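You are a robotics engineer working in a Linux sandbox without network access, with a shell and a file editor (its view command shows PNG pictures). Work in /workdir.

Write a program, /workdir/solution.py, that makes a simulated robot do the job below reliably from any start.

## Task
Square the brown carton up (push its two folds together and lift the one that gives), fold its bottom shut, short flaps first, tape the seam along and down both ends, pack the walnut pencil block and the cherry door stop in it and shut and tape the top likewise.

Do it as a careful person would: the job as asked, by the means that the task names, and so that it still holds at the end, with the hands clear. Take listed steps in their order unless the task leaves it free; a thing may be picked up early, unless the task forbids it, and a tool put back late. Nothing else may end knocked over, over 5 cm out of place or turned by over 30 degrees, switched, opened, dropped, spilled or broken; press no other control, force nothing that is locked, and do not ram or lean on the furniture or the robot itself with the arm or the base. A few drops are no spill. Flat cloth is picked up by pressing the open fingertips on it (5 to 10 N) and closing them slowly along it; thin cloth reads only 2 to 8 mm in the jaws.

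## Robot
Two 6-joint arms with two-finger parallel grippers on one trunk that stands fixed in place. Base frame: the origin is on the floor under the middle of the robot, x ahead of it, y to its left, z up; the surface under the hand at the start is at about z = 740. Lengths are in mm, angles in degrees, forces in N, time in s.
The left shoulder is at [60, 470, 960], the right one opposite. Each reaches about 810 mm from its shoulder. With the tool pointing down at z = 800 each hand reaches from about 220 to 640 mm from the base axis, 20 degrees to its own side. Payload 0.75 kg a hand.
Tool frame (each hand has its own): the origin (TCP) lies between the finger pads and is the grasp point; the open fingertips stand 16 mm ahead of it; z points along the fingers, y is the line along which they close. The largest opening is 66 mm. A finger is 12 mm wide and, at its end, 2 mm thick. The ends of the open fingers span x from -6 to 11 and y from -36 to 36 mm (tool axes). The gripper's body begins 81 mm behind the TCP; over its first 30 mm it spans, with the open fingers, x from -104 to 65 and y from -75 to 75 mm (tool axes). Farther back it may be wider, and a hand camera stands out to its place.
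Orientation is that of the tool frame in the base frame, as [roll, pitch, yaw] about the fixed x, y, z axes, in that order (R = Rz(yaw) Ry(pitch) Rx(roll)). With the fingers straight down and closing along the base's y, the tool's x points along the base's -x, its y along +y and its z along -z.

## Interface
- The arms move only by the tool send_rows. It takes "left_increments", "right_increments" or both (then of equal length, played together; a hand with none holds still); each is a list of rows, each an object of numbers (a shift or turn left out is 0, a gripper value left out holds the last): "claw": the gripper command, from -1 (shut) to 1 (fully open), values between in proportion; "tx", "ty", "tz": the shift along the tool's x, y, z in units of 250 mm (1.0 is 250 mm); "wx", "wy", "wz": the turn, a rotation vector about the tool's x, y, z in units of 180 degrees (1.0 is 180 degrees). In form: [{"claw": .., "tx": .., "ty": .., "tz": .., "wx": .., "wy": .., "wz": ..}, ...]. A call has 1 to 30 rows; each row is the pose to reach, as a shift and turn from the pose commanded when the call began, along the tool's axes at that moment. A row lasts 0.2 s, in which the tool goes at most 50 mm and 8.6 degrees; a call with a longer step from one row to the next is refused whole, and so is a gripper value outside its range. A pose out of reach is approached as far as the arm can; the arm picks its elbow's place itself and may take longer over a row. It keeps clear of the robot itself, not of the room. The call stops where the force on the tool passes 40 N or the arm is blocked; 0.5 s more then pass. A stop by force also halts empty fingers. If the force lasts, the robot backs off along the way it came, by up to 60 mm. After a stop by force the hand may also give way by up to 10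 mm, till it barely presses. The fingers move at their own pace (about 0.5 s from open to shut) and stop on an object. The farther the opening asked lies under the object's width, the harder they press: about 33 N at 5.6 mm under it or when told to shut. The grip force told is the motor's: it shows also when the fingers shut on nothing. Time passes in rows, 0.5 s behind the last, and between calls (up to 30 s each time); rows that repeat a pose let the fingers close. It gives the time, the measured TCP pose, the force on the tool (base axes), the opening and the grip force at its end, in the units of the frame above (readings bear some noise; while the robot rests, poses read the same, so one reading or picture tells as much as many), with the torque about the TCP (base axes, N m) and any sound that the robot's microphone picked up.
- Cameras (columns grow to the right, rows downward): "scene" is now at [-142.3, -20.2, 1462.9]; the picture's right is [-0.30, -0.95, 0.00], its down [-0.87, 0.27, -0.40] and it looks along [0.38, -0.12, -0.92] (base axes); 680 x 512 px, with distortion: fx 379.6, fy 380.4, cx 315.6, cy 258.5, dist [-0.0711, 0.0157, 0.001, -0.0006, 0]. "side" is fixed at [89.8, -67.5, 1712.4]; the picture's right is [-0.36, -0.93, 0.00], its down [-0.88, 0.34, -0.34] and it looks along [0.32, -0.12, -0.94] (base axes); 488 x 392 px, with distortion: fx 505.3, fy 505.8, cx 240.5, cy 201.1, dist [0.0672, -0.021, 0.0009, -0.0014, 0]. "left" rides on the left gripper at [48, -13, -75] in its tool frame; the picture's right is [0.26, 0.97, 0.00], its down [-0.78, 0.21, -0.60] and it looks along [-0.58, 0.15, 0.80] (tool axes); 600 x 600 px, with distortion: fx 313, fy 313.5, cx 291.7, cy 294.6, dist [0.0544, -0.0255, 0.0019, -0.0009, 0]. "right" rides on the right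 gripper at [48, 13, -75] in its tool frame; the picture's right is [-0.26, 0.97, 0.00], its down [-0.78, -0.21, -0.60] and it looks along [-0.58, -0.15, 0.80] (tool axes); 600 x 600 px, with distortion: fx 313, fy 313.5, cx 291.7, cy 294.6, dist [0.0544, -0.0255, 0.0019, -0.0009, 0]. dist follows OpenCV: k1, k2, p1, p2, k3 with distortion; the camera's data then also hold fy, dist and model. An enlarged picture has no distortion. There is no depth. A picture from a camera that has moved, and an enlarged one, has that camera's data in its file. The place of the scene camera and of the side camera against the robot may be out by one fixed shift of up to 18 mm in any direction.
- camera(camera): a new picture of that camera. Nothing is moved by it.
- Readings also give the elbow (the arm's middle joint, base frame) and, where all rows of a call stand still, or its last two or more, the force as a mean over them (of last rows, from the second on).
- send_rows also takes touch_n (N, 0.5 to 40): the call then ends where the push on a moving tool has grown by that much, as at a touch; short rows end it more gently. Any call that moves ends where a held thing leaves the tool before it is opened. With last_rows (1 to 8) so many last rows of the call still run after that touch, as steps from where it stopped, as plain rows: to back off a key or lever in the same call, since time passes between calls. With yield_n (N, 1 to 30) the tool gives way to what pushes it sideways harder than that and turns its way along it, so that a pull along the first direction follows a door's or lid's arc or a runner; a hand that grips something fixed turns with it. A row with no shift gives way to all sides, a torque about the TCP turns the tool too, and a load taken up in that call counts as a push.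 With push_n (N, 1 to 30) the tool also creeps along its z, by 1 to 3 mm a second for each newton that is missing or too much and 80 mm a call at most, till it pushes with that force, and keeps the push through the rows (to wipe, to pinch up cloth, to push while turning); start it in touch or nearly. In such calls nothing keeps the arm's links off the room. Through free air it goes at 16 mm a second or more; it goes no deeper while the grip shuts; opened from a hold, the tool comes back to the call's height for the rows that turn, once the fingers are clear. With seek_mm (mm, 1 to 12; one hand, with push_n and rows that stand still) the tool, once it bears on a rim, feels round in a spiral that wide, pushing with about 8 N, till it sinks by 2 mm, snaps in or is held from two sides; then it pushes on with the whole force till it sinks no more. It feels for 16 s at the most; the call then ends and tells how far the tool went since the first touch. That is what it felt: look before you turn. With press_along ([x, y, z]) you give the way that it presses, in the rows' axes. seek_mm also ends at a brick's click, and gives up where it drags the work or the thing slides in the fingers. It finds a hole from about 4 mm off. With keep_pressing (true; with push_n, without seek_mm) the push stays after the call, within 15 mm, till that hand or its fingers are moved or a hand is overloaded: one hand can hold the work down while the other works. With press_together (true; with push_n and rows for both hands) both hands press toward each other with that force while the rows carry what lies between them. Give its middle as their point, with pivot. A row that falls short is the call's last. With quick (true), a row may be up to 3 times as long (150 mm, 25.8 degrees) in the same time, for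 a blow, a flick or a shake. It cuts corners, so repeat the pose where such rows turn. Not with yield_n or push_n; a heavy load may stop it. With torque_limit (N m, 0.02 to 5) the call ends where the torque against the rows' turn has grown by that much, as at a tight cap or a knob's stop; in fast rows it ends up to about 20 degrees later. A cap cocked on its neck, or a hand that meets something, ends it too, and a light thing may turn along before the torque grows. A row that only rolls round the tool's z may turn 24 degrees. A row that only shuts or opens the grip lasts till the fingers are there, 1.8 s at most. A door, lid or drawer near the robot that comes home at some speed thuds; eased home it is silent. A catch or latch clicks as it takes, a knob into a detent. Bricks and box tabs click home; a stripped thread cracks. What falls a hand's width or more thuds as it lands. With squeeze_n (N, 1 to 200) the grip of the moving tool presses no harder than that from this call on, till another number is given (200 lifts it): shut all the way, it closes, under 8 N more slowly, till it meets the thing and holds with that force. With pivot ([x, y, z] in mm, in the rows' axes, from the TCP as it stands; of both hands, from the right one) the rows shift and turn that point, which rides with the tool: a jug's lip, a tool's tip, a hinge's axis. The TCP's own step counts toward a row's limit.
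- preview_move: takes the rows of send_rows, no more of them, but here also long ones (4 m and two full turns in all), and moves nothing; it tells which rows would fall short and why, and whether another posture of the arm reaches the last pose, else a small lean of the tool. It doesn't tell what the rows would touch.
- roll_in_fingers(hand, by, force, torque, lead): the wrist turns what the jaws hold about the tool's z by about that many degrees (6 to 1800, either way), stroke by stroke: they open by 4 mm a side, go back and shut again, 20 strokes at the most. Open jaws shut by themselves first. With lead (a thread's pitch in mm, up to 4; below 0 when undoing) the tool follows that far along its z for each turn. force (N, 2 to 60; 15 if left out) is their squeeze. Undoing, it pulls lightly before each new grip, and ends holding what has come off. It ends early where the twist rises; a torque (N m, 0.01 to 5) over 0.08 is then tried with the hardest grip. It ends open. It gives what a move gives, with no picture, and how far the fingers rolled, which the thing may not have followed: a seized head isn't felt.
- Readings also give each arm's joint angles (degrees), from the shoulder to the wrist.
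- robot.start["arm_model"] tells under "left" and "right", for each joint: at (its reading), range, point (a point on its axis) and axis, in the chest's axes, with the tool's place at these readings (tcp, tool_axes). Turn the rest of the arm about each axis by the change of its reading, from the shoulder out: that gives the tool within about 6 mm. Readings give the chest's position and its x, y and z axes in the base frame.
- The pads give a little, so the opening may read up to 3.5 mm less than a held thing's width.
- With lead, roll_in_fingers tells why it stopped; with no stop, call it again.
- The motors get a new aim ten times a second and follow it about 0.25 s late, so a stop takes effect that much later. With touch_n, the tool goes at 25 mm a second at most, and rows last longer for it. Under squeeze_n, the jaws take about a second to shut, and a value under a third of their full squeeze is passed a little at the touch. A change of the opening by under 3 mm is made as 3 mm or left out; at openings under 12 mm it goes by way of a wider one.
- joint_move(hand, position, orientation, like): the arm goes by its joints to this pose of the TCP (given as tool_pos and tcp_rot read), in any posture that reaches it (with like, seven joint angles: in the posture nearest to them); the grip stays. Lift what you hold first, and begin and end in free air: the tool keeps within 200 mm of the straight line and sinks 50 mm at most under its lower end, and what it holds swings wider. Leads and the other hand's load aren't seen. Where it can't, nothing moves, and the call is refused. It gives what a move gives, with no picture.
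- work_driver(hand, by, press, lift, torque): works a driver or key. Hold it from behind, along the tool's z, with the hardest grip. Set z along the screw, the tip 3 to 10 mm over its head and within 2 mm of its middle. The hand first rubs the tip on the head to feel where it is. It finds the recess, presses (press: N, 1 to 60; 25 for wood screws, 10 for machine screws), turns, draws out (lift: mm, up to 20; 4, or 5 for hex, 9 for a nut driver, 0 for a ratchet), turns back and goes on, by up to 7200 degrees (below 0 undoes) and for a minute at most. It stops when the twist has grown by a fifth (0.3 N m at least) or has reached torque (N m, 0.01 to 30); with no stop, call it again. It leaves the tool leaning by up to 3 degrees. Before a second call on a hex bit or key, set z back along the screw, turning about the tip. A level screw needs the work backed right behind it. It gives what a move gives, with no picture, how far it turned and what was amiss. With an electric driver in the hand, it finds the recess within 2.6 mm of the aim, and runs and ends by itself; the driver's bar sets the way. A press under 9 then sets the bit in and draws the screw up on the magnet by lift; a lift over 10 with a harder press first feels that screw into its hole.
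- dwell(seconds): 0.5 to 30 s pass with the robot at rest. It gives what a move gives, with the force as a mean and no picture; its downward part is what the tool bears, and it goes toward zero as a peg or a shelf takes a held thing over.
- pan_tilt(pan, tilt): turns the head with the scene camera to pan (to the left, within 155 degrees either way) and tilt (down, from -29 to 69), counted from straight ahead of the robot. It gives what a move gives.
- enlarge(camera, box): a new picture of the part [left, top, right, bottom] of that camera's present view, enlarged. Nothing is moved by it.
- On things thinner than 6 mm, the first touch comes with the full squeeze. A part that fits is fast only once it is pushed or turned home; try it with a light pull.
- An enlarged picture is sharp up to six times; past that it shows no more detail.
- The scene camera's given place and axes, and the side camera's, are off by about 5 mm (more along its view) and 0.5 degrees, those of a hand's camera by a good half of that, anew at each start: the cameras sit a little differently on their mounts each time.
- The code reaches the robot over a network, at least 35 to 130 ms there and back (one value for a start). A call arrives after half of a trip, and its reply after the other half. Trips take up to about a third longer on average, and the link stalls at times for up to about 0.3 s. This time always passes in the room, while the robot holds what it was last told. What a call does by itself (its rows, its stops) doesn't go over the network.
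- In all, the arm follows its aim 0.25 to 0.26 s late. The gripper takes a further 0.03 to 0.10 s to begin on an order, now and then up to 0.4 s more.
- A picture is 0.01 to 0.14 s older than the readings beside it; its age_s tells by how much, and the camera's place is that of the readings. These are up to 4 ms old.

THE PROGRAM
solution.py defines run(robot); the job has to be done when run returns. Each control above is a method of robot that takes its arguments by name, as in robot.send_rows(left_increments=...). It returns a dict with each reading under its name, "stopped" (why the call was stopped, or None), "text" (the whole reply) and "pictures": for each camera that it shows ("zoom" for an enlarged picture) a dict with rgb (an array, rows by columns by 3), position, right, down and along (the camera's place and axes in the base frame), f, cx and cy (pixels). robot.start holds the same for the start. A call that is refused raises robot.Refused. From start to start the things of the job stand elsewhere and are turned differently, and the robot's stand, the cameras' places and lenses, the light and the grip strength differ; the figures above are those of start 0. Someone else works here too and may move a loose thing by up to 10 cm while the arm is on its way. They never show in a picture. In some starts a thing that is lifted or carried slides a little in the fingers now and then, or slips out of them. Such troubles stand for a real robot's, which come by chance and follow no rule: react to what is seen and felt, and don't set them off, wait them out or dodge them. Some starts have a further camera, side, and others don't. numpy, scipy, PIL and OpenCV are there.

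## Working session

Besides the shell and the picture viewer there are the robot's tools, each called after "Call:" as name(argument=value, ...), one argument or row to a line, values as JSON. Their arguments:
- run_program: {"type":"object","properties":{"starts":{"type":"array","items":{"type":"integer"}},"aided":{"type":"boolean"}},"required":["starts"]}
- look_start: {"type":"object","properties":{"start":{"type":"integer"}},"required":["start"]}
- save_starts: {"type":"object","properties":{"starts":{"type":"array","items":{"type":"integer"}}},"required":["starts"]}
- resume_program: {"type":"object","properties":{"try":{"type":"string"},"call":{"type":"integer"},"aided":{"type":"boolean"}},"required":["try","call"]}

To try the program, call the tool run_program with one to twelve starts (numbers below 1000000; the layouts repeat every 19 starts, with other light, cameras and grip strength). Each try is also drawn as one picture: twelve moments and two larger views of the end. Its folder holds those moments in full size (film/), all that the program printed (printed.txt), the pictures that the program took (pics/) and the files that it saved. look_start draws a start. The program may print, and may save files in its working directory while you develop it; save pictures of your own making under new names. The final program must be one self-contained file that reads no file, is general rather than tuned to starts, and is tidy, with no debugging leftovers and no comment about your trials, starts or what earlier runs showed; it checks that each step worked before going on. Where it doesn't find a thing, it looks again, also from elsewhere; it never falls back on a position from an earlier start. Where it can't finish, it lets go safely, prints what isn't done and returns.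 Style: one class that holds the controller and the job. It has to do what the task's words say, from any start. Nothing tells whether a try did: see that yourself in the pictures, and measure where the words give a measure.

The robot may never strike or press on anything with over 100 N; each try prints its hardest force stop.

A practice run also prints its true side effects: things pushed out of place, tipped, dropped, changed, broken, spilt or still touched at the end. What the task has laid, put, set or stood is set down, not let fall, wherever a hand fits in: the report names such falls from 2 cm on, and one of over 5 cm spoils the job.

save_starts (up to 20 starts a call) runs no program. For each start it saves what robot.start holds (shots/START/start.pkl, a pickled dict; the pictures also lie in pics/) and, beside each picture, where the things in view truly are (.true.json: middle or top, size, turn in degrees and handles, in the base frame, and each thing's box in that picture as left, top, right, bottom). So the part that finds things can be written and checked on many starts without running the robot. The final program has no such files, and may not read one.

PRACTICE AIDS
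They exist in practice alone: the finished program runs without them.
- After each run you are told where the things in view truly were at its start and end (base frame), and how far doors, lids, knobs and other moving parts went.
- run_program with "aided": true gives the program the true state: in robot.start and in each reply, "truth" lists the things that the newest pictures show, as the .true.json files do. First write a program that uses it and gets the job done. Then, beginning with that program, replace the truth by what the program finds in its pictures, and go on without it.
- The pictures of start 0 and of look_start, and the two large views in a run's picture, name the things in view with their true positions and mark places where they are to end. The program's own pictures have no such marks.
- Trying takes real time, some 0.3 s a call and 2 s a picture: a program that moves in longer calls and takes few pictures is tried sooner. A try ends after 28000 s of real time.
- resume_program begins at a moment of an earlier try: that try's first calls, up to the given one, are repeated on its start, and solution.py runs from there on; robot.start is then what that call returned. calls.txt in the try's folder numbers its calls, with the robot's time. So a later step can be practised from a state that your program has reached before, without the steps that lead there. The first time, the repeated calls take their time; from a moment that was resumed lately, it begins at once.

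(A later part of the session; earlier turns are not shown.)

```bash
cd /workdir; cat src/p3.py src/p4.py
```

```text
# ---------------------------------------------------------------- the controller and the job

PARKED = {'left': tip_at(np.array([330., 330., 1000.]), pointing(-40, 70)),
          'right': tip_at(np.array([330., -600., 1000.]), pointing(0, 85))}
CLEARANCE = 22.
# Where to search for each thing: the middle and usual yaw, how far from it, and the turns to try
SEARCH = {'leaflet': ((700, -150, -90), (200, 300), range(-36, 37, 6)),
          'carton': ((400, -180, -90), (240, 400), range(-72, 73, 6)),
          'tape gun': ((440, -400, 0), (260, 480), range(-80, 81, 8)),
          'pencil block': ((440, 20, 0), (200, 420), range(0, 180, 12)),
          'door stop': ((440, 20, 0), (200, 420), range(0, 360, 12))}
LEAST_MATCH = {'leaflet': .4, 'carton': .5, 'tape gun': .42, 'pencil block': .6, 'door stop': .55}
# Bearing, dip and roll of the hands for the calibration; they span the postures of the job
CALIBRATION_VIEWS = {'left': [(-70, 55, 0), (-80, 58, -85), (-105, 38, 0), (-70, 55, 70),
                              (-50, 75, 0), (-95, 30, -50), (-115, 55, 20), (-85, 42, 30)],
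                     'right': [(0, 88, 0), (75, 55, 0), (90, 35, -80), (30, 50, 70),
                               (115, 55, 0), (50, 40, 0), (90, 70, -90), (65, 45, -90)]}
# Along each item: where it balances, and the ends by which it is lowered into the carton
ITEMS = {'pencil block': (0., -39., 39.), 'door stop': (-30., -44.)}
TAIL = 58.  # how far the tape goes down an end wall, as on the leaflet
ATTEMPTS = 6


class CartonPacker:
    """Moves the two arms, keeps track of the things, and does the job step by step."""

    def __init__(self, robot):
        self.robot, self.reading, self.sounds = robot, robot.start, ''
        self.errors, self.errors_cov = np.zeros(len(ERROR_SIZES)), np.diag(ERROR_SIZES ** 2)
        self.things, self.overview, self.taken_at = {}, None, {}
        self.table_edge, self.gun_home, self.gun_out = None, None, False
        self.squared, self.lifted, self.packed = False, set(), set()
        self.taped = {}  # by short flap: whether the tape that was laid toward that end was seen to hold
        self.opening = {hand: float(robot.start[hand + '_gripper_width']) for hand in HANDS}
        self.held = dict.fromkeys(HANDS)  # a thing's name and its pose in tool axes
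        self.sent, self.goal, self.lean, self.trim, self.push = {}, {}, {}, {}, {}
        self.start_afresh()

    # ------------------------------------------------------------ readings

    def call(self, control, **arguments):
        reply = getattr(self.robot, control)(**arguments)
        if 'left_tool_pos' in reply:
            self.reading = reply
        self.sounds += ' '.join(line for line in reply.get('text', '').splitlines() if line.startswith('heard'))
        for hand in HANDS:
            if self.held[hand]:
                name, pose = self.held[hand]
                self.things[name] = dict(self.things[name], pose=compose(self.pose(hand), pose))
        return reply

    def joints(self, hand):
        return np.delete(np.array(self.reading[hand + '_joint angles'], float), 2)

    def width(self, hand):
        return self.reading[hand + '_gripper_width']

    def read_pose(self, hand):
        R = Rotation.from_euler('xyz', self.reading[hand + '_tcp_rot'], degrees=True).as_matrix()
        return np.array(self.reading[hand + '_tool_pos'], float), R

    def arm(self, hand, joints, errors=None):
        """Where the tool and the joints truly are at these joint readings."""
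        error = (self.errors if errors is None else errors)[ERRORS_OF[hand]]
        pose, points, axes = forward(hand, joints + error[:6])
        return shifted(pose, error[6:9]), points + error[6:9], axes

    def pose(self, hand):
        return self.arm(hand, self.joints(hand))[0]

    def joints_for(self, hand, pose):
        """The joint readings at which the tool truly has this pose; None if it is too far."""
        error = self.errors[ERRORS_OF[hand]]
        joints = inverse(hand, shifted(pose, -error[6:9]))
        return None if joints is None else joints - error[:6]

    def start_afresh(self):
        """Take the present poses as the commanded ones, as the robot does at the start and after a stop."""
        for hand in HANDS:
            self.sent[hand], self.goal[hand] = self.read_pose(hand), self.joints(hand)
            self.lean[hand], self.trim[hand], self.push[hand] = np.zeros(6), np.zeros(6), np.zeros(3)

    def aim(self, hand):
        return self.arm(hand, self.goal[hand])[0]

    def holds(self, hand):
        return self.held[hand] and self.held[hand][0]

    def tip(self, hand, pose):
        """What a hand touches things with at this pose: its fingertips, or the tape gun's roller."""
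        offset = compose(self.held[hand][1], (ROLLER, np.eye(3)))[0] if self.holds(hand) == 'tape gun' else 16 * UP
        return pose[0] + pose[1] @ offset

    def overshoot(self, hand):
        return self.tip(hand, self.pose(hand)) - self.tip(hand, self.aim(hand))

    # ------------------------------------------------------------ moving

    def commands(self, hand, track, push):
        """The poses to command so that the soft, rubbing joints follow a track while the tool's push goes over
        to the given one."""
        poses, before = [], self.push[hand]
        for k, joints in enumerate(track):
            self.lean[hand] = np.clip(self.lean[hand] + (joints - self.goal[hand]) / .15, -1, 1)
            self.goal[hand], self.push[hand] = joints, before + (push - before) * (k + 1) / len(track)
            pose, points, axes = self.arm(hand, joints)
            falling, rising = JOINT_LAG.copy()
            falling[1] *= ((points[2] + 1.5 * points[3] - 2.5 * points[0]) @ np.cross(axes[1], UP)) / 1000
            lag = falling + (rising - falling) * (self.lean[hand] + 1) / 2
            torques = np.cross(axes, self.tip(hand, pose) - points) @ self.push[hand] / 1000
            order = joints - lag + self.trim[hand] + np.degrees(torques / JOINT_STIFFNESS)
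            poses.append(forward(hand, np.clip(order, JOINT_RANGE[0] - [0, 0, 6, 0, 0, 0], JOINT_RANGE[1]))[0])
        return poses

    def follow(self, tracks, push=None, opening=None):
        """Play joint tracks of one or both hands. push and opening are given by hand; both last beyond the call."""
        count, push = max(map(len, tracks.values())), dict(self.push, **push or {})
        self.opening.update(opening or {})
        self.play({hand: self.commands(hand, track + track[-1:] * (count - len(track)), push[hand]) for hand, track in tracks.items()})

    def play(self, orders):
        """Command lists of poses, by hand, in rows that are short enough."""
        rows = [{hand: self.sent[hand] for hand in orders}]
        for poses in zip(*orders.values()):
            legs = {hand: (rows[-1][hand], pose) for hand, pose in zip(orders, poses)}
            parts = max(self.steps(*leg, 45, 8) for leg in legs.values())
            rows += [{hand: between(*leg, (k + 1) / parts) for hand, leg in legs.items()} for k in range(parts)]
        del rows[0]
        while rows:
            reply = self.call('send_rows', **{hand + '_increments': self.increments(hand, [row[hand] for row in rows[:30]])
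                                              for hand in orders})
            stopped = reply['stopped']
            short = re.search(r'(\w+) hand out of reach.*?row (\d+).*?short by ([\d.]+) mm', reply['text'])
            freed = re.search(r'row (\d+) \((\w+) hand\): the held thing left', stopped or '')
            if freed and self.opening[freed[2]]:  # open fingers were only wedged apart
                rest = {hand: [row.get(hand, self.sent[hand]) for row in rows[int(freed[1]) - 1:]] for hand in HANDS}
                self.sent = {hand: self.read_pose(hand) for hand in HANDS}
                return self.play(rest)
            played = int(short[2]) if short else min(30, len(rows))
            self.sent.update(rows[played - 1])
            del rows[:played]
            if short:  # the call has ended at that row, with the command where the arm got to
                asked = self.sent[short[1]]
                self.sent[short[1]] = shifted(asked, float(short[3]) * unit(self.read_pose(short[1])[0] - asked[0]))
            if stopped:
                self.start_afresh()
            for hand in HANDS:
                if self.held[hand] and (self.width(hand) < 12 or freed and freed[2] == hand):
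                    name, self.held[hand] = self.holds(hand), None
                    position, R = self.things[name]['pose']
                    self.things[name] = lying(name, *position[:2], heading(R[:, 1]) - 90)
                    raise RuntimeError('the %s has slipped out of the hand' % name)
            if stopped or short and float(short[3]) > 20:
                raise RuntimeError('a move was stopped: ' + (stopped or short[0]))

    def increments(self, hand, poses):
        rows, claw = [], 2 * self.opening[hand] / FULL_OPENING - 1
        for pose in poses:
            shift, R = compose(invert(self.sent[hand]), pose)
            values = np.r_[shift / 250, turn_of(R) / 180, np.clip(claw, -1, 1)].tolist()
            rows.append(dict(zip(('tx', 'ty', 'tz', 'wx', 'wy', 'wz', 'claw'), values)))
        return rows

    @staticmethod
    def steps(a, b, length, angle):
        return max(1, math.ceil(norm(b[0] - a[0]) / length), math.ceil(norm(turn_of(a[1].T @ b[1])) / angle))

    def tracks(self, ways, step):
        """Joint tracks along straight lines through each hand's poses, in step with each other; None if a hand
        can't follow its way."""
        tracks = {hand: [] for hand in ways}
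        for k in range(max(map(len, ways.values())) - 1):
            legs = {hand: way[k:k + 2] for hand, way in ways.items() if k + 1 < len(way)}
            count = max(self.steps(*leg, step, min(6, step / 2)) for leg in legs.values())
            for hand, leg in legs.items():
                tracks[hand] += [self.joints_for(hand, between(*leg, (j + 1) / count)) for j in range(count)]
        for track in tracks.values():
            if min(map(leeway, track)) < -1.5 or np.abs(np.diff(track, axis=0)).max(initial=0) > 60:
                return None
        return tracks

    def move(self, step=12, push=None, opening=None, **ways):
        """Move hands in straight lines to a pose, or through a list of poses; step is the way of a row."""
        ways = {hand: [self.aim(hand)] + (way if isinstance(way, list) else [way]) for hand, way in ways.items()}
        tracks = self.tracks(ways, step)
        if not tracks:
            raise RuntimeError('a move is out of reach')
        self.follow(tracks, push, opening)

    def nudge(self, step=12, push=None, **offsets):
        self.move(step, push, **{hand: shifted(self.aim(hand), offset) for hand, offset in offsets.items()})

    def bear(self, **pushes):
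        """Change the force with which hands press, where they are."""
        self.follow({hand: [self.goal[hand]] * 3 for hand in pushes}, push=pushes)

    def grip(self, **openings):
        self.follow({hand: [self.goal[hand]] * 3 for hand in openings}, opening=openings)

    def press(self, firmly=True, **pushes):
        """Press on what the hands are at, and move their aims to where it truly is; tells by how much, by hand."""
        self.bear(**pushes)
        moved = dict.fromkeys(pushes, np.zeros(3))
        for _ in range(4):
            offsets = {hand: unit(push) * (unit(push) @ self.overshoot(hand)) for hand, push in pushes.items()}
            if max(map(norm, offsets.values())) < 2:
                return moved
            self.nudge(4, **offsets)
            moved = {hand: moved[hand] + offsets[hand] for hand in pushes}
        if firmly and max(map(norm, offsets.values())) > 4:
            raise RuntimeError('a hand found nothing to press on')
        return moved

    def relax(self, step=12, opening=None, **ways):
        """Stop pressing, and then move away."""
        self.follow({hand: [self.goal[hand]] * 2 for hand in ways}, push=dict.fromkeys(ways, np.zeros(3)), opening=opening)
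        self.move(step, **ways)

    def grasp(self, hand, least, most):
        self.grip(**{hand: 0.})
        if not least < self.width(hand) < most:
            raise RuntimeError('the %s hand missed its hold' % hand)

    def settle(self, *hands):
        """In free air: take out what the joints still fall short of their goal."""
        for _ in range(3):
            off = [hand for hand in hands if self.steps(self.pose(hand), self.aim(hand), 1.5, .7) > 1]
            if not off:
                return
            for hand in off:
                short = self.goal[hand] - self.joints(hand)
                lean = np.where(np.abs(short) > .12, np.sign(short), self.lean[hand])
                self.trim[hand] = np.clip(self.trim[hand] + short * np.where(lean == self.lean[hand], 1, .3), -4, 4)
                self.lean[hand] = lean
            self.follow({hand: [self.goal[hand]] for hand in off})

    # ------------------------------------------------------------ keeping clear

    def arm_boxes(self, hand):
        pose, points, axes = self.arm(hand, self.joints(hand))
        return placed(pose, hand_boxes(hand, self.width(hand))) + limb_boxes(points, axes)

    def thing_boxes(self, *spared):
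        """The room that the things take. Spare things by name, and the carton's bodies by number."""
        return [box for name, thing in self.things.items() if name not in spared
                for k, box in enumerate(boxes_of(thing)) if name != 'carton' or k not in spared]

    def obstacles(self, hand, spared=()):
        """What a hand must keep clear of. Until the things are found, that is all the room they might take."""
        spared += (self.holds(hand),)
        boxes = [BASE_PLATE] + ARM_FEET + self.thing_boxes(*spared)
        boxes += [] if 'table' in spared else [TABLE_TOP]
        boxes += [] if 'arm' in spared else self.arm_boxes(HANDS[hand == 'left'])
        if 'leaflet' not in self.things:
            boxes += [block((150, 900), (-900, 900), (TABLE, 840)), block((660, 900), (-550, 250), (TABLE, 1010))]
        return boxes

    def clearances(self, hand, track, boxes, opening=None):
        """How near the hand, what it holds and the forearm come to the boxes at each point of a track."""
        points = hand_skin(hand, round(self.opening[hand] if opening is None else opening))
        if self.held[hand]:
            name, pose = self.held[hand]
            points = np.vstack([points, skin(boxes_of(dict(self.things[name], pose=pose)))])
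        arms = [self.arm(hand, joints) for joints in track]
        forearms = [np.linspace(arm[1][2], arm[1][3], 12) for arm in arms]
        return np.minimum(distance([points @ R.T + p for (p, R), _, _ in arms], boxes), distance(forearms, boxes, 100.) - 36)

    def ease(self, hand, way, spared=(), opening=None):
        """How well a hand can play a list of poses: 1 with room to spare in joints and space, 0 or less if not at all."""
        tracks = self.tracks({hand: way[:1] + way}, 35)
        if not tracks:
            return -1.
        track = np.array(tracks[hand])
        room = self.clearances(hand, track, self.obstacles(hand, spared), opening).min()
        return min(1., min(map(leeway, track)) / 10, (track[:, 4].min() - 6) / 14, (room - 2) / 16)

    def choose(self, hand, ways, spared=(), opening=None):
        """The first of the ways that a hand plays with ease, else the easiest; None if it can play none."""
        best, chosen = 0., None
        for way in ways:
            ease = self.ease(hand, way, spared, opening)
            if ease > best + .05 * bool(chosen):
                best, chosen = ease, way
            if best > .94:
                break
        return chosen

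    def detours(self, hand, start, end):
        """Lists of joint readings to go by: none at first, then ever bolder ones, back from and above both ends."""
        yield []
        rng = np.random.default_rng(0)
        for boldness in np.linspace(.3, 1.5, 400):
            vias = []
            for joints in (start, end):
                pose = self.arm(hand, joints)[0]
                offset = rng.uniform(0, 180) * UP - rng.uniform(0, 120) * pose[1][:, 2] + rng.normal(0, 50, 3) * LEVEL
                via = self.joints_for(hand, shifted(pose, boldness * offset))
                if leeway(via) > 0 and rng.random() < .8:
                    vias.append(via)
            yield vias

    def free_track(self, hand, stops, boxes, opening, step):
        """The joint track through these readings if it keeps clear, else None. Near its ends less room will do."""
        track = stops[:1]
        for a, b in zip(stops, stops[1:]):
            track += list(np.linspace(a, b, 3 + int(norm((b - a) * [10, 10, 8, 6, 6, 5]) / step))[1:])
        gone = np.r_[0, np.cumsum(norm(np.diff([self.arm(hand, joints)[0][0] for joints in track], axis=0)))]
        room = self.clearances(hand, track, boxes, opening)
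        needed = np.minimum(max(room[0], 0) + .15 * gone, max(room[-1], 0) + .15 * (gone[-1] - gone)) - 3
        return track if (room >= np.minimum(needed, CLEARANCE))[1:-1].all() else None

    def travel(self, hand, pose, opening=None, exact=True):
        """Go to a pose through free air, around whatever is in the way."""
        start, end = self.goal[hand], self.joints_for(hand, pose)
        if leeway(end) < 0:
            raise RuntimeError('the %s hand cannot reach' % hand)
        boxes, opening = self.obstacles(hand), self.opening[hand] if opening is None else opening
        for vias in self.detours(hand, start, end):
            track = self.free_track(hand, [start] + vias + [end], boxes, opening, 28)
            if track and self.free_track(hand, [start] + vias + [end], boxes, opening, 7):
                break
        else:
            raise RuntimeError('the %s hand finds no free way' % hand)
        self.trim[hand], self.push[hand] = np.zeros(6), np.zeros(3)
        closing = [start] * 2 * (opening < self.opening[hand] - 10)
        self.follow({hand: closing + track[1:-1] + [(track[-2] + 2 * end) / 3, end]}, opening={hand: opening})
        if exact:
            self.settle(hand)

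    def park(self, *hands):
        for hand in hands or HANDS:
            if norm(self.aim(hand)[0] - PARKED[hand][0]) > 40:
                self.travel(hand, PARKED[hand], exact=False)

    # ------------------------------------------------------------ looking

    def view(self, camera, thing=None):
        """Take a picture. The scene camera's is enlarged around the thing, if one is given."""
        if camera == 'scene' and thing:
            pixels = project(self.overview['lens'], self.camera_pose(self.overview), np.vstack(corners_of(thing)))
            size = np.array(self.overview['log'].shape[1::-1])
            half = size * np.clip(((np.ptp(pixels, axis=0) + 50) / size).max(), 1 / 5, 1) / 2
            centre = np.clip((pixels.min(0) + pixels.max(0)) / 2, half, size - half)
            box = np.rint(np.r_[centre - half, centre + half]).astype(int).tolist()
            picture = self.call('enlarge', camera=camera, box=box)['pictures']['zoom']
        else:
            picture = self.call('camera', camera=camera)['pictures'][camera]
        U, _, V = np.linalg.svd(np.column_stack([picture['right'], picture['down'], picture['along']]))
        lens = (picture['f'], picture.get('fy', picture['f']), picture['cx'], picture['cy'], *picture.get('dist', [0] * 4)[:4])
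        view = dict(camera=camera, log=log_colours(picture['rgb']), lens=lens, pose=(np.array(picture['position']), U @ V))
        view['screens'] = [BASE_PLATE] + self.thing_boxes(*[thing['name']] if thing else SEARCH)
        for hand in HANDS:
            view['screens'] += self.arm_boxes(hand)[:6 if hand == camera else None]
        if camera in HANDS:
            view['joints'] = self.joints(camera)
            view['pose'] = compose(invert(forward(camera, view['joints'])[0]), view['pose'])
            return view
        if not thing:
            self.overview = dict(view, cast=self.colour_cast(view))
        return dict(view, log=view['log'] - self.overview['cast'])

    def colour_cast(self, view):
        """How the head's picture differs from the usual in brightness and colour, told by the robot's grey base plate."""
        plate = np.array(list(itertools.product((60, 100, 140), range(-250, 251, 50), [833.])))
        colours = sample(view['log'], project(view['lens'], self.camera_pose(view), plate)[None])[0]
        return (np.median(colours, axis=0) - (4.27, 0, 0)).astype(np.float32)

    def camera_pose(self, view, errors=None):
        errors = self.errors if errors is None else errors
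        error = errors[ERRORS_OF[view['camera']]][-6:]
        pose = view['pose'][0] + error[:3], spin(error[3:]) @ view['pose'][1]
        return pose if view['camera'] == 'scene' else compose(self.arm(view['camera'], view['joints'], errors)[0], pose)

    def fitted(self, views, thing, spread):
        """The thing as it best fits the pictures, and how well. spread tells how it may differ from the guess."""
        views = [dict(view, seen_from=self.camera_pose(view)) for view in views]
        spread = np.diag(spread) if np.ndim(spread) == 1 else spread
        result = fit(views, lambda x, view: (varied(thing, x), view['seen_from']), np.zeros(len(spread)), spread)
        return varied(thing, result['x']), result['match']

    @staticmethod
    def slack(thing, shift=7., turn=3., lift=1., tilt=.3, folds=.3, flaps=.5):
        """A spread for a fit. flaps counts for the carton's upper flaps, if it stands."""
        spread = [shift, shift, lift, tilt, tilt, turn]
        if thing['name'] == 'carton':
            top_up = thing['pose'][1][2, 1]
            spread += [folds] + [flaps if top_up < .7 else .5] * 4 + [flaps if top_up > -.7 else .5] * 4
        return np.array(spread)

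    def flaps_swept(self, views, carton):
        """Try each upper flap through its whole range; their edges are too faint to guide the fit of the whole."""
        def merit(guess):
            probes = [probe(view, lambda x, v: (guess, self.camera_pose(v)), np.zeros(1), np.zeros((1, 1))) for view in views]
            return sum((polish([p], np.zeros(1), 1.5)[2] - .4).sum() for p in probes if p)

        for side in ('near', 'far', 'left', 'right'):
            flap = mouth(carton)[side]
            if side in HANDS and mouth(carton)['far']['angle'] > 60:  # it is covered
                continue
            angles = np.arange(-24, 126 if side in HANDS else 94, 3.)
            if side == 'near':  # from the head it looks the same on both sides of 50 degrees
                angles = angles[(angles > 50) == (flap['angle'] > 50)]
            best = max(angles, key=lambda angle: merit(bent(carton, {flap['index']: angle})) - abs(angle - flap['angle']) / 25)
            carton = bent(carton, {flap['index']: best})
        return carton

    def see(self, name, cameras=('scene',), resting=True, **slack):
        """Look at a thing where it is expected, and note how it is; tells whether it was there."""
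        guess = grounded(self.things[name]) if resting else self.things[name]
        views = [self.view(camera, guess) for camera in cameras]
        thing, match = self.fitted(views, guess, self.slack(guess, **slack))
        if slack.get('flaps', 0) > 5 and abs(thing['pose'][1][2, 1]) > .7 and match > .25:
            thing, match = self.fitted(views, self.flaps_swept(views, thing), self.slack(thing, 1., .5, .5, .1, .5, 1.5))
        if match >= LEAST_MATCH[name]:
            self.things[name] = thing
        return match >= LEAST_MATCH[name]

    def search(self, guesses, reach, turns, view, **slack):
        """Search a picture for a thing around guesses of it; tells whether it was found. A match that would be
        mostly hidden counts for little."""
        name, camera = guesses[0]['name'], self.camera_pose(view)
        slack = dict(slack, shift=20. if name == 'leaflet' else 9., turn=5., lift=2.)
        view = dict(view, screens=view['screens'] + self.thing_boxes(name))
        tried = [self.fitted([view], place, self.slack(place, **slack)) for guess in guesses
                 for place in likely_places(view, camera, guess, reach, turns)]
        tried = [(thing, match * ramp(shadowed(skin(boxes_of(thing)), camera[0], view['screens']).mean(), .9, .5)) for thing, match in tried]
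        thing, match = max(tried, key=lambda found: found[1])
        if match >= LEAST_MATCH[name]:
            self.things[name] = thing
        return match >= LEAST_MATCH[name]

    def guesses_of(self, name):
        """How a known thing may now lie, apart from a shift and a turn: the carton may have sprung or rolled."""
        thing = grounded(self.things[name])
        if name != 'carton':
            return [thing]
        if not self.squared:
            return [thing] + [bent(thing, {0: shear}) for shear in (FLAT, 20, 40, 60, 80, 100)]
        return [grounded(dict(thing, pose=swung(thing['pose'], middle_of(thing), roll * thing['pose'][1][:, 0]))) for roll in (0, 90, -90)]

    def find(self, name, **slack):
        """Find a thing that rests on the table: where it was, near there, anywhere, and with the arms out of the way."""
        for attempt in range(3):
            known, (place, reach, turns) = name in self.things, SEARCH[name]
            if known and self.see(name, **slack):
                return self.things[name]
            view = self.view('scene')
            if not known:
                self.search([lying(name, *place)], reach, turns, view, **slack)
            elif not self.search(self.guesses_of(name), (150, 150), range(-48, 49, 8), view, **slack) and name != 'carton':
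                self.search(ways_to_lie(name, *place), reach, range(0, 360, 12), view, **slack)
            if name in self.things and self.see(name, **slack):
                return self.things[name]
            self.stand_aside(attempt)
        raise RuntimeError('the %s is not to be seen' % name)

    def stand_aside(self, attempt):
        """Take the free hands out of the head's view, to another place each time."""
        for hand in HANDS:
            if not self.held[hand] and not self.push[hand].any():
                self.travel(hand, shifted(PARKED[hand], attempt * (np.sign(SHOULDER[hand][1]) * 110 * LEFT + 40 * UP)), exact=False)

    def still_there(self, name, tolerance=5., cameras=('scene',), **slack):
        """Look again just before touching a thing, till a camera shows it; fail if it was moved meanwhile."""
        before = self.things[name]
        seen = any(self.see(name, (camera,), **slack) for camera in cameras)
        if not seen or self.steps(before['pose'], self.things[name]['pose'], tolerance, tolerance) > 1:
            raise RuntimeError('the %s is no longer where it was' % name)

    def find_table_edge(self):
        """How near to the robot the table reaches: a little nearer than its green mat, or than the nearest thing."""
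        view, lines = self.view('scene'), np.arange(400, 195, -5.)
        points = np.array([[(x, y, TABLE) for y in range(-600, 301, 10)] for x in lines])
        green = (sample(view['log'], project(view['lens'], self.camera_pose(view), points))[..., 1] < -.1).sum(1) > 8
        self.table_edge = min([*lines[np.logical_and.accumulate(green)]] + [middle_of(thing)[0] for thing in self.things.values()]) - 25

    def calibrate(self, count):
        """Find the errors of the arms' readings and of the cameras from views of the flat carton."""
        carton, size = self.find('carton'), len(self.errors)
        views = [self.view('scene', carton)]
        for hand in HANDS:
            for bearing, dip, roll in CALIBRATION_VIEWS[hand][:count]:
                R, side = pointing(bearing, dip, roll), np.sign(SHOULDER[hand][1])
                way = self.choose(hand, ([tip_at(middle_of(carton) + side * aside * LEFT - far * R[:, 2], R)]
                                         for aside in (40, 110, 180) for far in (150, 200, 260, 330)
                                         if far * sin(dip) > 105), opening=FULL_OPENING)
                if way:
                    self.travel(hand, way[0], FULL_OPENING, exact=False)
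                    views.append(self.view(hand, carton))
            self.park(hand)
            self.still_there('carton', 4.)

        def model(x, view):
            camera, wobble = self.camera_pose(view, x[:size]), x[size + 15:]
            return varied(carton, x[size:size + 15]), (camera[0] + wobble[:3], spin(wobble[3:]) @ camera[1])

        start = np.r_[self.errors, np.zeros(21)]
        prior = block_diag(np.linalg.cholesky(self.errors_cov), np.diag(self.slack(carton, 25., 2., 0., 0., .2, 0.)), np.zeros((6, 6)))
        x, cov, good = start, prior @ prior.T, []
        for view in views:
            sizes, modes = np.linalg.eigh(cov[:-6, :-6])
            spread = block_diag(modes * np.sqrt(np.where(sizes > 1e-6, sizes, 0)), np.diag([1.] * 3 + [.2] * 3))
            result = fit([view], model, np.r_[x[:-6], np.zeros(6)], spread, 3)
            if result['match'] > LEAST_MATCH['carton']:
                x, cov = result['x'], result['cov']
                good.append(view)
        if min(sum(view['camera'] == hand for view in good) for hand in HANDS) < count // 2 - 1:
            raise RuntimeError('too few good views of the carton')
        self.errors, self.errors_cov = x[:size], cov[:size, :size]
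        self.things['carton'] = varied(carton, x[size:size + 15])
```

```bash
cd /workdir; cat src/p6.py
```

```text
    # ------------------------------------------------------------ shutting the flaps

    def flaps(self):
        """Look at the upper flaps. Those that tape holds are shut; its edges would pass for theirs."""
        flaps = mouth(self.things['carton'])
        laid = {side: self.taped[flap['index']] for side, flap in flaps.items() if flap['index'] in self.taped}
        if not any(laid.values()) and not any(self.seam_holds(side, 40) for side in laid):
            return mouth(self.find('carton', folds=2., flaps=10.))
        self.expect({flap['index']: 90 for flap in flaps.values()})
        return mouth(self.find('carton', folds=2., flaps=0.))

    def crease_short_flaps(self):
        """Pinch each short flap and bend it in; pushing on upright ones would fold the whole carton flat."""
        for side in ('left', 'right'):
            flap = self.flaps()[side]
            if flap['angle'] > 12:
                continue

            def at(angle, back, lean):
                point, edgeward, _ = on_flap(flap, angle, 42 + back, -CARD / 2)
                return tip_at(point + 18 * ahead, frame(sin(lean) * ahead - cos(lean) * edgeward, -ahead))

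            ahead, angles = unit(np.cross(flap['out'], UP)) * np.sign(flap['out'][1]), np.linspace(flap['angle'], 52, 7)
            way = self.choose('right', ([at(angles[0], 52, lean)] + [at(angle, 0, lean) for angle in angles]
                                        + [at(26, 0, lean), at(26, 56, lean)] for lean in (10, 15, 20, 25, 5)), ('carton',), 50)
            if not way:
                raise RuntimeError('a short flap is out of reach')
            self.travel('right', way[0], 50)
            self.still_there('carton')
            self.move(12, right=way[1])
            self.grasp('right', .8, 8)
            self.move(8, {'right': -3 * UP}, right=way[2:-2])
            self.call('dwell', seconds=1.5)
            self.move(10, {'right': 0 * UP}, right=way[-2])
            self.grip(right=36.)
            self.expect({flap['index']: 23})
            self.move(15, right=way[-1])

    def fold_short_flaps(self):
        """Push both short flaps in at once, and hold them so far down that they stay level."""
        for attempt in range(5):
            flaps = self.flaps()
            start = min(flaps[hand]['angle'] for hand in HANDS)
            if start > 85 - 2 * attempt:
                return

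            def at(hand, angle, off=0.):
                point, _, normal = on_flap(flaps[hand], angle, np.interp(angle, (30, 60, 110), (58, 48, 36)), off)
                return touching(point, normal, pointing(heading(-flaps[hand]['out']), np.interp(angle, (100, 135), (42, 57))))

            for hand in HANDS:
                self.travel(hand, at(hand, start, 22), 20)
            self.still_there('carton', flaps=10.)
            for angles in np.split(np.linspace(start, 134, 15), 3):
                self.move(8, {hand: -6 * on_flap(flaps[hand], angles[-1], 0)[2] for hand in HANDS},
                          **{hand: [at(hand, angle) for angle in angles] for hand in HANDS})
            self.call('dwell', seconds=4)
            self.expect({flaps[hand]['index']: 88 for hand in HANDS})
            self.relax(**{hand: [at(hand, 110), at(hand, 85), at(hand, 60), at(hand, 20, 45)] for hand in HANDS})
        raise RuntimeError('the short flaps spring open')

    @staticmethod
    def pinching(flap, end, angle, back=0.):
        """The pose in which a hand pinches a long flap from its own end. Unlike a push, a pinch doesn't shove the light carton."""
        point, edgeward, _ = on_flap(flap, angle, 44, -CARD / 2)
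        lean = 28 if end[1] > 0 else 20
        axes = frame(-cos(lean) * end - sin(lean) * edgeward, -np.sign(end[1]) * edgeward)
        return tip_at(point + 72 * end - back * axes[:, 2], axes)

    def fold_near_flap(self):
        """With the right hand on the short flaps, the left folds the near long flap over them."""
        flaps = self.flaps()
        if flaps['near']['angle'] > 30:
            return
        at = functools.partial(self.pinching, flaps['near'], flaps['left']['out'])
        hold = tip_at((flaps['left']['hinge'] + flaps['right']['hinge']) / 2 + 25 * flaps['far']['out'], frame(-UP, flaps['near']['out']))
        self.travel('right', shifted(hold, 60 * UP), FULL_OPENING)
        self.travel('left', at(flaps['near']['angle'], 70), 46)
        self.still_there('carton', flaps=10.)
        self.move(8, {'right': -4 * UP}, right=shifted(hold, -5 * UP))
        self.move(12, left=at(flaps['near']['angle']))
        self.grasp('left', .8, 8)
        self.move(8, left=[at(angle) for angle in np.linspace(flaps['near']['angle'], 76, 7)[1:]])
        self.relax(20, right=shifted(hold, 110 * UP + 8 * flaps['far']['out']))
        self.move(8, left=at(64))
        self.expect({flaps['near']['index']: 60, flaps['left']['index']: 88, flaps['right']['index']: 88})

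    def fold_far_flap(self):
        flaps = self.flaps()
        if flaps['far']['angle'] > 30:
            return
        at = functools.partial(self.pinching, flaps['far'], flaps['right']['out'])
        self.travel('right', at(flaps['far']['angle'], 70), 46)
        self.move(12, right=at(flaps['far']['angle']))
        self.grasp('right', .8, 8)
        self.move(8, right=[at(angle) for angle in np.linspace(flaps['far']['angle'], 72, 7)[1:]])
        self.call('dwell', seconds=2)
        self.release_flap('right', 'far')

    def release_flap(self, hand, side):
        """Let a pinched long flap come back to where it rests, and only then let go; else it drags on a finger."""
        flaps = mouth(self.things['carton'])
        at = functools.partial(self.pinching, flaps[side], flaps[hand]['out'])
        self.move(8, **{hand: [at(58), at(44)]})
        self.grip(**{hand: 30.})
        self.expect({flaps[side]['index']: 38})
        self.move(15, **{hand: at(44, 75)})

    def shut_long_flaps(self):
        """Press the far flap down with the right hand, and let the left take over both."""
        flaps = self.flaps()
        far, left = flaps['far'], flaps['left']['out']
        if min(far['angle'], flaps['near']['angle']) < 25:
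            raise RuntimeError('the long flaps spring open')
        if far['angle'] < 72:
            def at(angle, axes, off=0.):
                point, _, normal = on_flap(far, angle, np.interp(angle, (45, 90), (60, 48)), off)
                return touching(point - 15 * left, normal, axes)

            way = self.choose('right', ([at(far['angle'], axes, 20)] + [at(angle, axes) for angle in np.linspace(far['angle'], 90, 5)]
                                        for bearing in (110, 90, 70) for dip in (55, 65) for axes in [pointing(bearing, dip)]), ('carton',), 0)
            if not way:
                raise RuntimeError('the far flap is out of reach')
            self.travel('right', way[0], 0)
            self.move(7, {'right': -8 * UP}, right=way[1:])
            self.press(right=-12 * UP)
            self.expect({far['index']: 90})
        if not self.opening['left'] and self.width('left') > .8:
            self.release_flap('left', 'near')
        self.hold_shut()
        if self.push['right'].any():
            self.relax(right=shifted(self.aim('right'), 60 * UP - 30 * left))

    def hold_shut(self):
        """Press the left hand's open fingertips on both long flaps, near the carton's left end."""
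        flaps = self.flaps()
        near, left = flaps['near'], flaps['left']['out']
        axes = pointing(heading(-left), 35)

        def at(angle, off=0.):
            point = on_flap(near, angle, np.interp(angle, (30, 90), (58, 42.5)), off)[0]
            return tip_at(point + 82 * left, axes, 11, -34)

        start = min(near['angle'] - 8 * (near['angle'] < 72), flaps['far']['angle'], 88)
        self.travel('left', shifted(at(start, 14), 14 * UP), FULL_OPENING)
        self.move(7, {'left': -5 * UP}, left=[at(angle) for angle in np.linspace(start, 90, 5)])
        self.press(left=-20 * UP)
        self.expect({flap['index']: 90 for flap in flaps.values()})

    # ------------------------------------------------------------ taping

    def see_gun(self, *cameras):
        """Note how the gun sits in the fingers; it may have swung about the line along which they close."""
        gun, tool, tried = self.things['tape gun'], self.pose('right'), []
        views, turns = [self.view(camera, gun) for camera in cameras], tool[1] * [2., 5., 2.]
        for swing in np.r_[0, np.arange(0, 181, 12) - self.gun_pivot()]:
            guess = dict(gun, pose=compose(tool, swung(self.held['right'][1], PADS, swing * LEFT)))
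            spread = np.block([[tool[1] * [4., 1.5, 4.], np.cross(np.radians(turns.T), guess['pose'][0] - tool[0]).T], [np.zeros((3, 3)), turns]])
            tried.append((*self.fitted(views, guess, spread), swing))
        gun, match, _ = max(tried, key=lambda found: found[1] - abs(found[2]) / 700)
        if match < LEAST_MATCH['tape gun'] / 2:
            raise RuntimeError('the tape gun is not to be seen in the hand')
        self.things['tape gun'], self.held['right'] = gun, ('tape gun', compose(invert(tool), gun['pose']))

    def pick(self, hand, name, way, opening, least, most, centre=np.zeros(3)):
        """Come along a way to a thing, and take hold of it. The jaws turn it square, with the given centre between them."""
        self.travel(hand, way[0], opening)
        self.still_there(name, 7., ('scene', hand))
        self.move(10, **{hand: way[1]})
        self.settle(hand)
        self.grasp(hand, least, most)
        pose = compose(invert(self.pose(hand)), self.things[name]['pose'])
        across = pose[1][:, np.abs(pose[1][1]).argmax()]
        pose = swung(pose, PADS, np.degrees(np.cross(across * np.sign(across[1]), LEFT)))
        self.held[hand], self.taken_at[hand] = (name, shifted(pose, -LEFT * (pose[0] + pose[1] @ centre))), way[1]

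    def gun_pivot(self):
        """How far the gun has swung in the fingers: 0 across them as it lay, 90 in line with them."""
        nose = self.held['right'][1][1][:, 0]
        return heading((-nose[0], nose[2]))

    @staticmethod
    def rearing(pose, turn=0., shift=np.zeros(3)):
        """The gun's poses while it rears up on its nose. At the end it hangs free, turned and shifted by so much."""
        nose, across = (pose[0] + pose[1] @ NOSE) * LEVEL + TABLE * UP, np.cross(UP, pose[1][:, 0])
        return [shifted(swung(swung(pose, nose, tilt * across), nose, turn * share ** 2 * UP), share * shift + lift * UP)
                for tilt, lift in ((0, 0), (12, 0), (24, 0), (36, 0), (48, 0), (62, 0), (76, 8), (80, 40))
                for share in [min(1, tilt / 62)]]

    @staticmethod
    def leading(poses, grip, swing):
        """The hand's poses for those of the rearing gun, which swings so far in the fingers while its weight turns it."""
        return [compose(pose, invert(swung(grip, PADS, swing * min(1, k / 4) * LEFT))) for k, pose in enumerate(poses)]

    def gun_ways(self, gun):
        """The ways in which the right hand might take the lying gun, the plainest first."""
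        (position, R), others = gun['pose'], self.thing_boxes('tape gun') + [BASE_PLATE]
        bearing, handle = heading(R[:, 0]), (position + R @ HANDLE) * LEVEL + (TABLE + 18) * UP
        inward, turns = ((600, -560, 0) - position - R @ NOSE) * LEVEL, sorted({0, np.clip(bearing, -20, 20) - bearing}, key=abs)
        for roll, drawn, turn in itertools.product((0, 180) if R[2, 2] > 0 else (180, 0), (0, .3, .6, 1), turns):
            poses = self.rearing(gun['pose'], turn, drawn * inward)
            room = distance([skin(boxes_of(dict(gun, pose=pose))) for pose in poses], others)
            for dip in (90, 75, 60, 105) if room.min() > min(room[0], 18) - 6 and room[-1] > 15 else ():
                hold = tip_at(handle, pointing(bearing, dip, roll))
                yield [shifted(hold, 65 * UP)] + self.leading(poses, compose(invert(hold), gun['pose']), dip * cos(roll))

    def topple(self, gun):
        """Push over the gun that stands on an edge: to where there is room, and so that its plate is down if it may be."""
        position, R = gun['pose']
        top = position + R @ ROLL + 36 * UP

        def merit(side):
            fallen = dict(gun, pose=swung(gun['pose'], position * LEVEL + 25 * side * R[:, 2] + TABLE * UP, 90 * side * np.cross(UP, R[:, 2])))
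            room = distance([skin(boxes_of(fallen))], self.thing_boxes('tape gun'), 25.)[0]
            return room - 6 * side - math.dist(fallen['pose'][0][:2], (470, -500)) / 8

        way = self.choose('right', ([tip_at(top + far * side * R[:, 2] + up * UP, pointing(bearing, dip))
                                     for far, up in ((-55, 60), (-55, 0), (38, 0), (30, 70))]
                                    for side in sorted((-1, 1), key=merit, reverse=True) for dip in (88, 70, 52)
                                    for bearing in (0, 45, -45, 90, -90)), ('tape gun',), 0)
        if not way:
            raise RuntimeError('the tape gun is out of reach')
        self.travel('right', way[0], 0)
        self.move(8, right=way[1:])
        self.park('right')

    def take_gun(self):
        """Take the tape gun by its handle, and let it swing into line with the fingers."""
        for _ in range(6):
            if self.holds('right'):
                self.put_gun_back()
            gun = self.find('tape gun')
            if abs(gun['pose'][1][2, 2]) < .7:
                self.topple(gun)
                continue
            if not self.gun_home or not self.gun_out and self.steps(self.gun_home, gun['pose'], 35, 26) > 1:
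                self.gun_home = gun['pose']  # if someone has moved it, that is its place now
            self.gun_out, way = True, self.choose('right', self.gun_ways(gun), ('tape gun', 'table'), 56)
            if not way:
                self.slide_out(gun, np.array([450., -520., 0.]))
                continue
            self.pick('right', 'tape gun', way, 56, 14, 30, HANDLE)
            self.held['right'] = 'tape gun', swung(self.held['right'][1], PADS, wrap(90 - self.gun_pivot()) * LEFT)
            self.move(8, right=way[2:])
            self.see_gun('right')
            if abs(self.gun_pivot() - 90) < 12 and self.held['right'][1][1][1, 1] > 0:
                return
        raise RuntimeError('the tape gun does not come into line with the fingers')

    def put_gun_back(self):
        """Set the gun's nose on the table, and lower its handle while it swings back in the fingers."""
        with contextlib.suppress(RuntimeError):
            self.see_gun('right', 'scene')
        swing = wrap(self.gun_pivot() - 180 * (self.held['right'][1][1][1, 1] < 0))
        grip = swung(self.held['right'][1], PADS, -swing * LEFT)
        way = self.choose('right', (self.leading(self.rearing(swung(self.gun_home, self.gun_home[0], turn * UP), 0, ahead * AHEAD),
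                                                 grip, swing)[::-1] for turn in (0, 11, -11, 21, -21) for ahead in (0, 50, -50)), ('table',))
        if not way:
            raise RuntimeError("the tape gun's place is out of reach")
        self.travel('right', way[0])
        self.move(8, right=way[1:4])
        self.held['right'] = None
        self.things['tape gun'] = dict(self.things['tape gun'], pose=compose(way[-1], grip))
        self.move(8, right=way[4:])
        self.grip(right=56.)
        self.nudge(20, right=90 * UP)

    def return_gun(self):
        for _ in range(3):
            self.put_away()
            if self.steps(self.find('tape gun', shift=12., turn=6.)['pose'], self.gun_home, 35, 26) == 1:
                self.gun_out = False
                return
            self.take_gun()
        raise RuntimeError('the tape gun is not in its place')

    def shows_tape(self, view, line, across):
        """Whether the tape, yellower than the card, lies along a line of points and not beside it."""
        points = line + np.outer((-9, 9, -50, 50), across)[:, None]
        yellow = sample(view['log'], project(view['lens'], self.camera_pose(view), points))[..., 2]
        yellow = yellow > np.median(yellow[2:]) + .07
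        return yellow[:2].mean() > .85 and yellow[2:].mean() < .2

    def seam_holds(self, end, far):
        """Whether the tape lies flat on both long flaps, from the middle so far toward an end."""
        flaps = mouth(self.find('carton', flaps=0.))
        line = (flaps['near']['hinge'] + flaps['far']['hinge']) / 2 + np.outer(np.linspace(0, far, 20), flaps[end]['out'])
        return self.shows_tape(self.view('scene', self.things['carton']), line, flaps['far']['out'])

    def check_seam(self, *ends):
        if not all(self.seam_holds(end, 95) for end in ends):
            raise RuntimeError('the tape does not hold the seam')

    def tail_holds(self):
        """Look with the right hand's camera whether the tape goes down the right end wall."""
        flaps = mouth(self.find('carton', flaps=0.))
        edge, out = flaps['right']['hinge'], flaps['right']['out']
        for dip, far in ((55, 40), (62, 75)):
            self.travel('right', tip_at(edge + far * out + 50 * UP, pointing(heading(-out), dip)), FULL_OPENING, False)
            if self.shows_tape(self.view('right'), edge - np.outer(np.arange(4, 37, 4), UP), flaps['far']['out']):
                return True
        return False

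    def mend_tail(self):
        """Tape the right half again if the tape doesn't go down the wall."""
        if not self.tail_holds():
            for step in (self.shut_long_flaps, self.take_gun, self.tape_half, self.return_gun):
                step()
            if not self.tail_holds():
                raise RuntimeError('the tape does not go down the end')
        self.park()

    def tear_off(self, out):
        """Draw the level gun away from the wall till the tape parts, and let it hang again."""
        self.sounds = ''
        self.relax(8, right=shifted(self.aim('right'), 125 * out))
        for _ in range(2):
            if 'snap' not in self.sounds:
                self.nudge(8, right=35 * out)
        roller = self.tip('right', self.aim('right'))
        self.move(14, right=shifted(swung(self.aim('right'), roller, 60 * np.cross(out, UP)), 30 * UP))

    def tape_half(self):
        """Tape the seam from its middle to the right end and down that wall, and tear the tape off."""
        flaps = self.flaps()
        if min(flaps[side]['angle'] for side in ('near', 'far')) < 82:
            raise RuntimeError('the long flaps are not shut')
        out = flaps['right']['out']
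        edge = (flaps['near']['hinge'] + flaps['far']['hinge']) / 2 + (LONG + CARD) * out + CARD / 2 * UP

        def at(point, tilt):
            axes = spin(tilt * np.cross(UP, out)) @ np.column_stack([-UP, -out, np.cross(UP, out)])
            return compose((point - axes @ ROLLER, axes), invert(self.held['right'][1]))

        start = edge - (LONG + CARD + 9) * out + ROLLER_RADIUS * UP
        tilt = next((tilt for tilt in (20, 24, 28) if leeway(self.joints_for('right', at(start + 40 * UP, tilt))) > 10), 34)
        self.travel('right', at(start + 35 * UP, tilt))
        self.see_gun('right', 'scene')
        self.move(8, right=at(start + 16 * UP, tilt))
        self.settle('right')
        self.move(5, right=at(start, tilt))
        self.taped[flaps['right']['index']] = False
        longer = self.press(right=-8 * UP)['right'] @ self.aim('right')[1]
        self.held['right'] = 'tape gun', shifted(self.held['right'][1], -longer)
        self.move(6, {'right': -9 * UP}, right=at(edge + ROLLER_RADIUS * UP - 22 * out, 20))
        self.move(4, right=at(edge + ROLLER_RADIUS * UP - (5 + np.clip(out @ self.overshoot('right'), -10, 15)) * out, 20))
        for angle in (20, 45, 70, 90):
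            normal = cos(angle) * UP + sin(angle) * out
            self.move(8, {'right': -8 * normal}, right=at(edge + ROLLER_RADIUS * normal, 20 + .72 * angle))
        self.press(False, right=-8 * out)
        self.see_gun('right', 'scene')  # held level, it sags in the fingers
        self.nudge(5, right=((edge - self.tip('right', self.aim('right')))[2] - TAIL) * UP)
        self.tear_off(out)
        self.relax(left=shifted(self.aim('left'), 70 * UP))
        self.park('left')
        self.expect({flap['index']: 90 for flap in flaps.values()})
        self.check_seam('right')
        self.taped[flaps['right']['index']] = True

    def face_untaped_end(self):
        """Turn the carton so that an end that still needs tape is on the right."""
        carton = self.find('carton', shift=12., turn=8.)
        end = next(flap for flap in map(mouth(carton).get, ('right', 'left')) if not self.taped.get(flap['index']))
        self.swivel(heading(carton['pose'][1][:, 0]) - 90 - heading(end['out']), self.standing_place())
```

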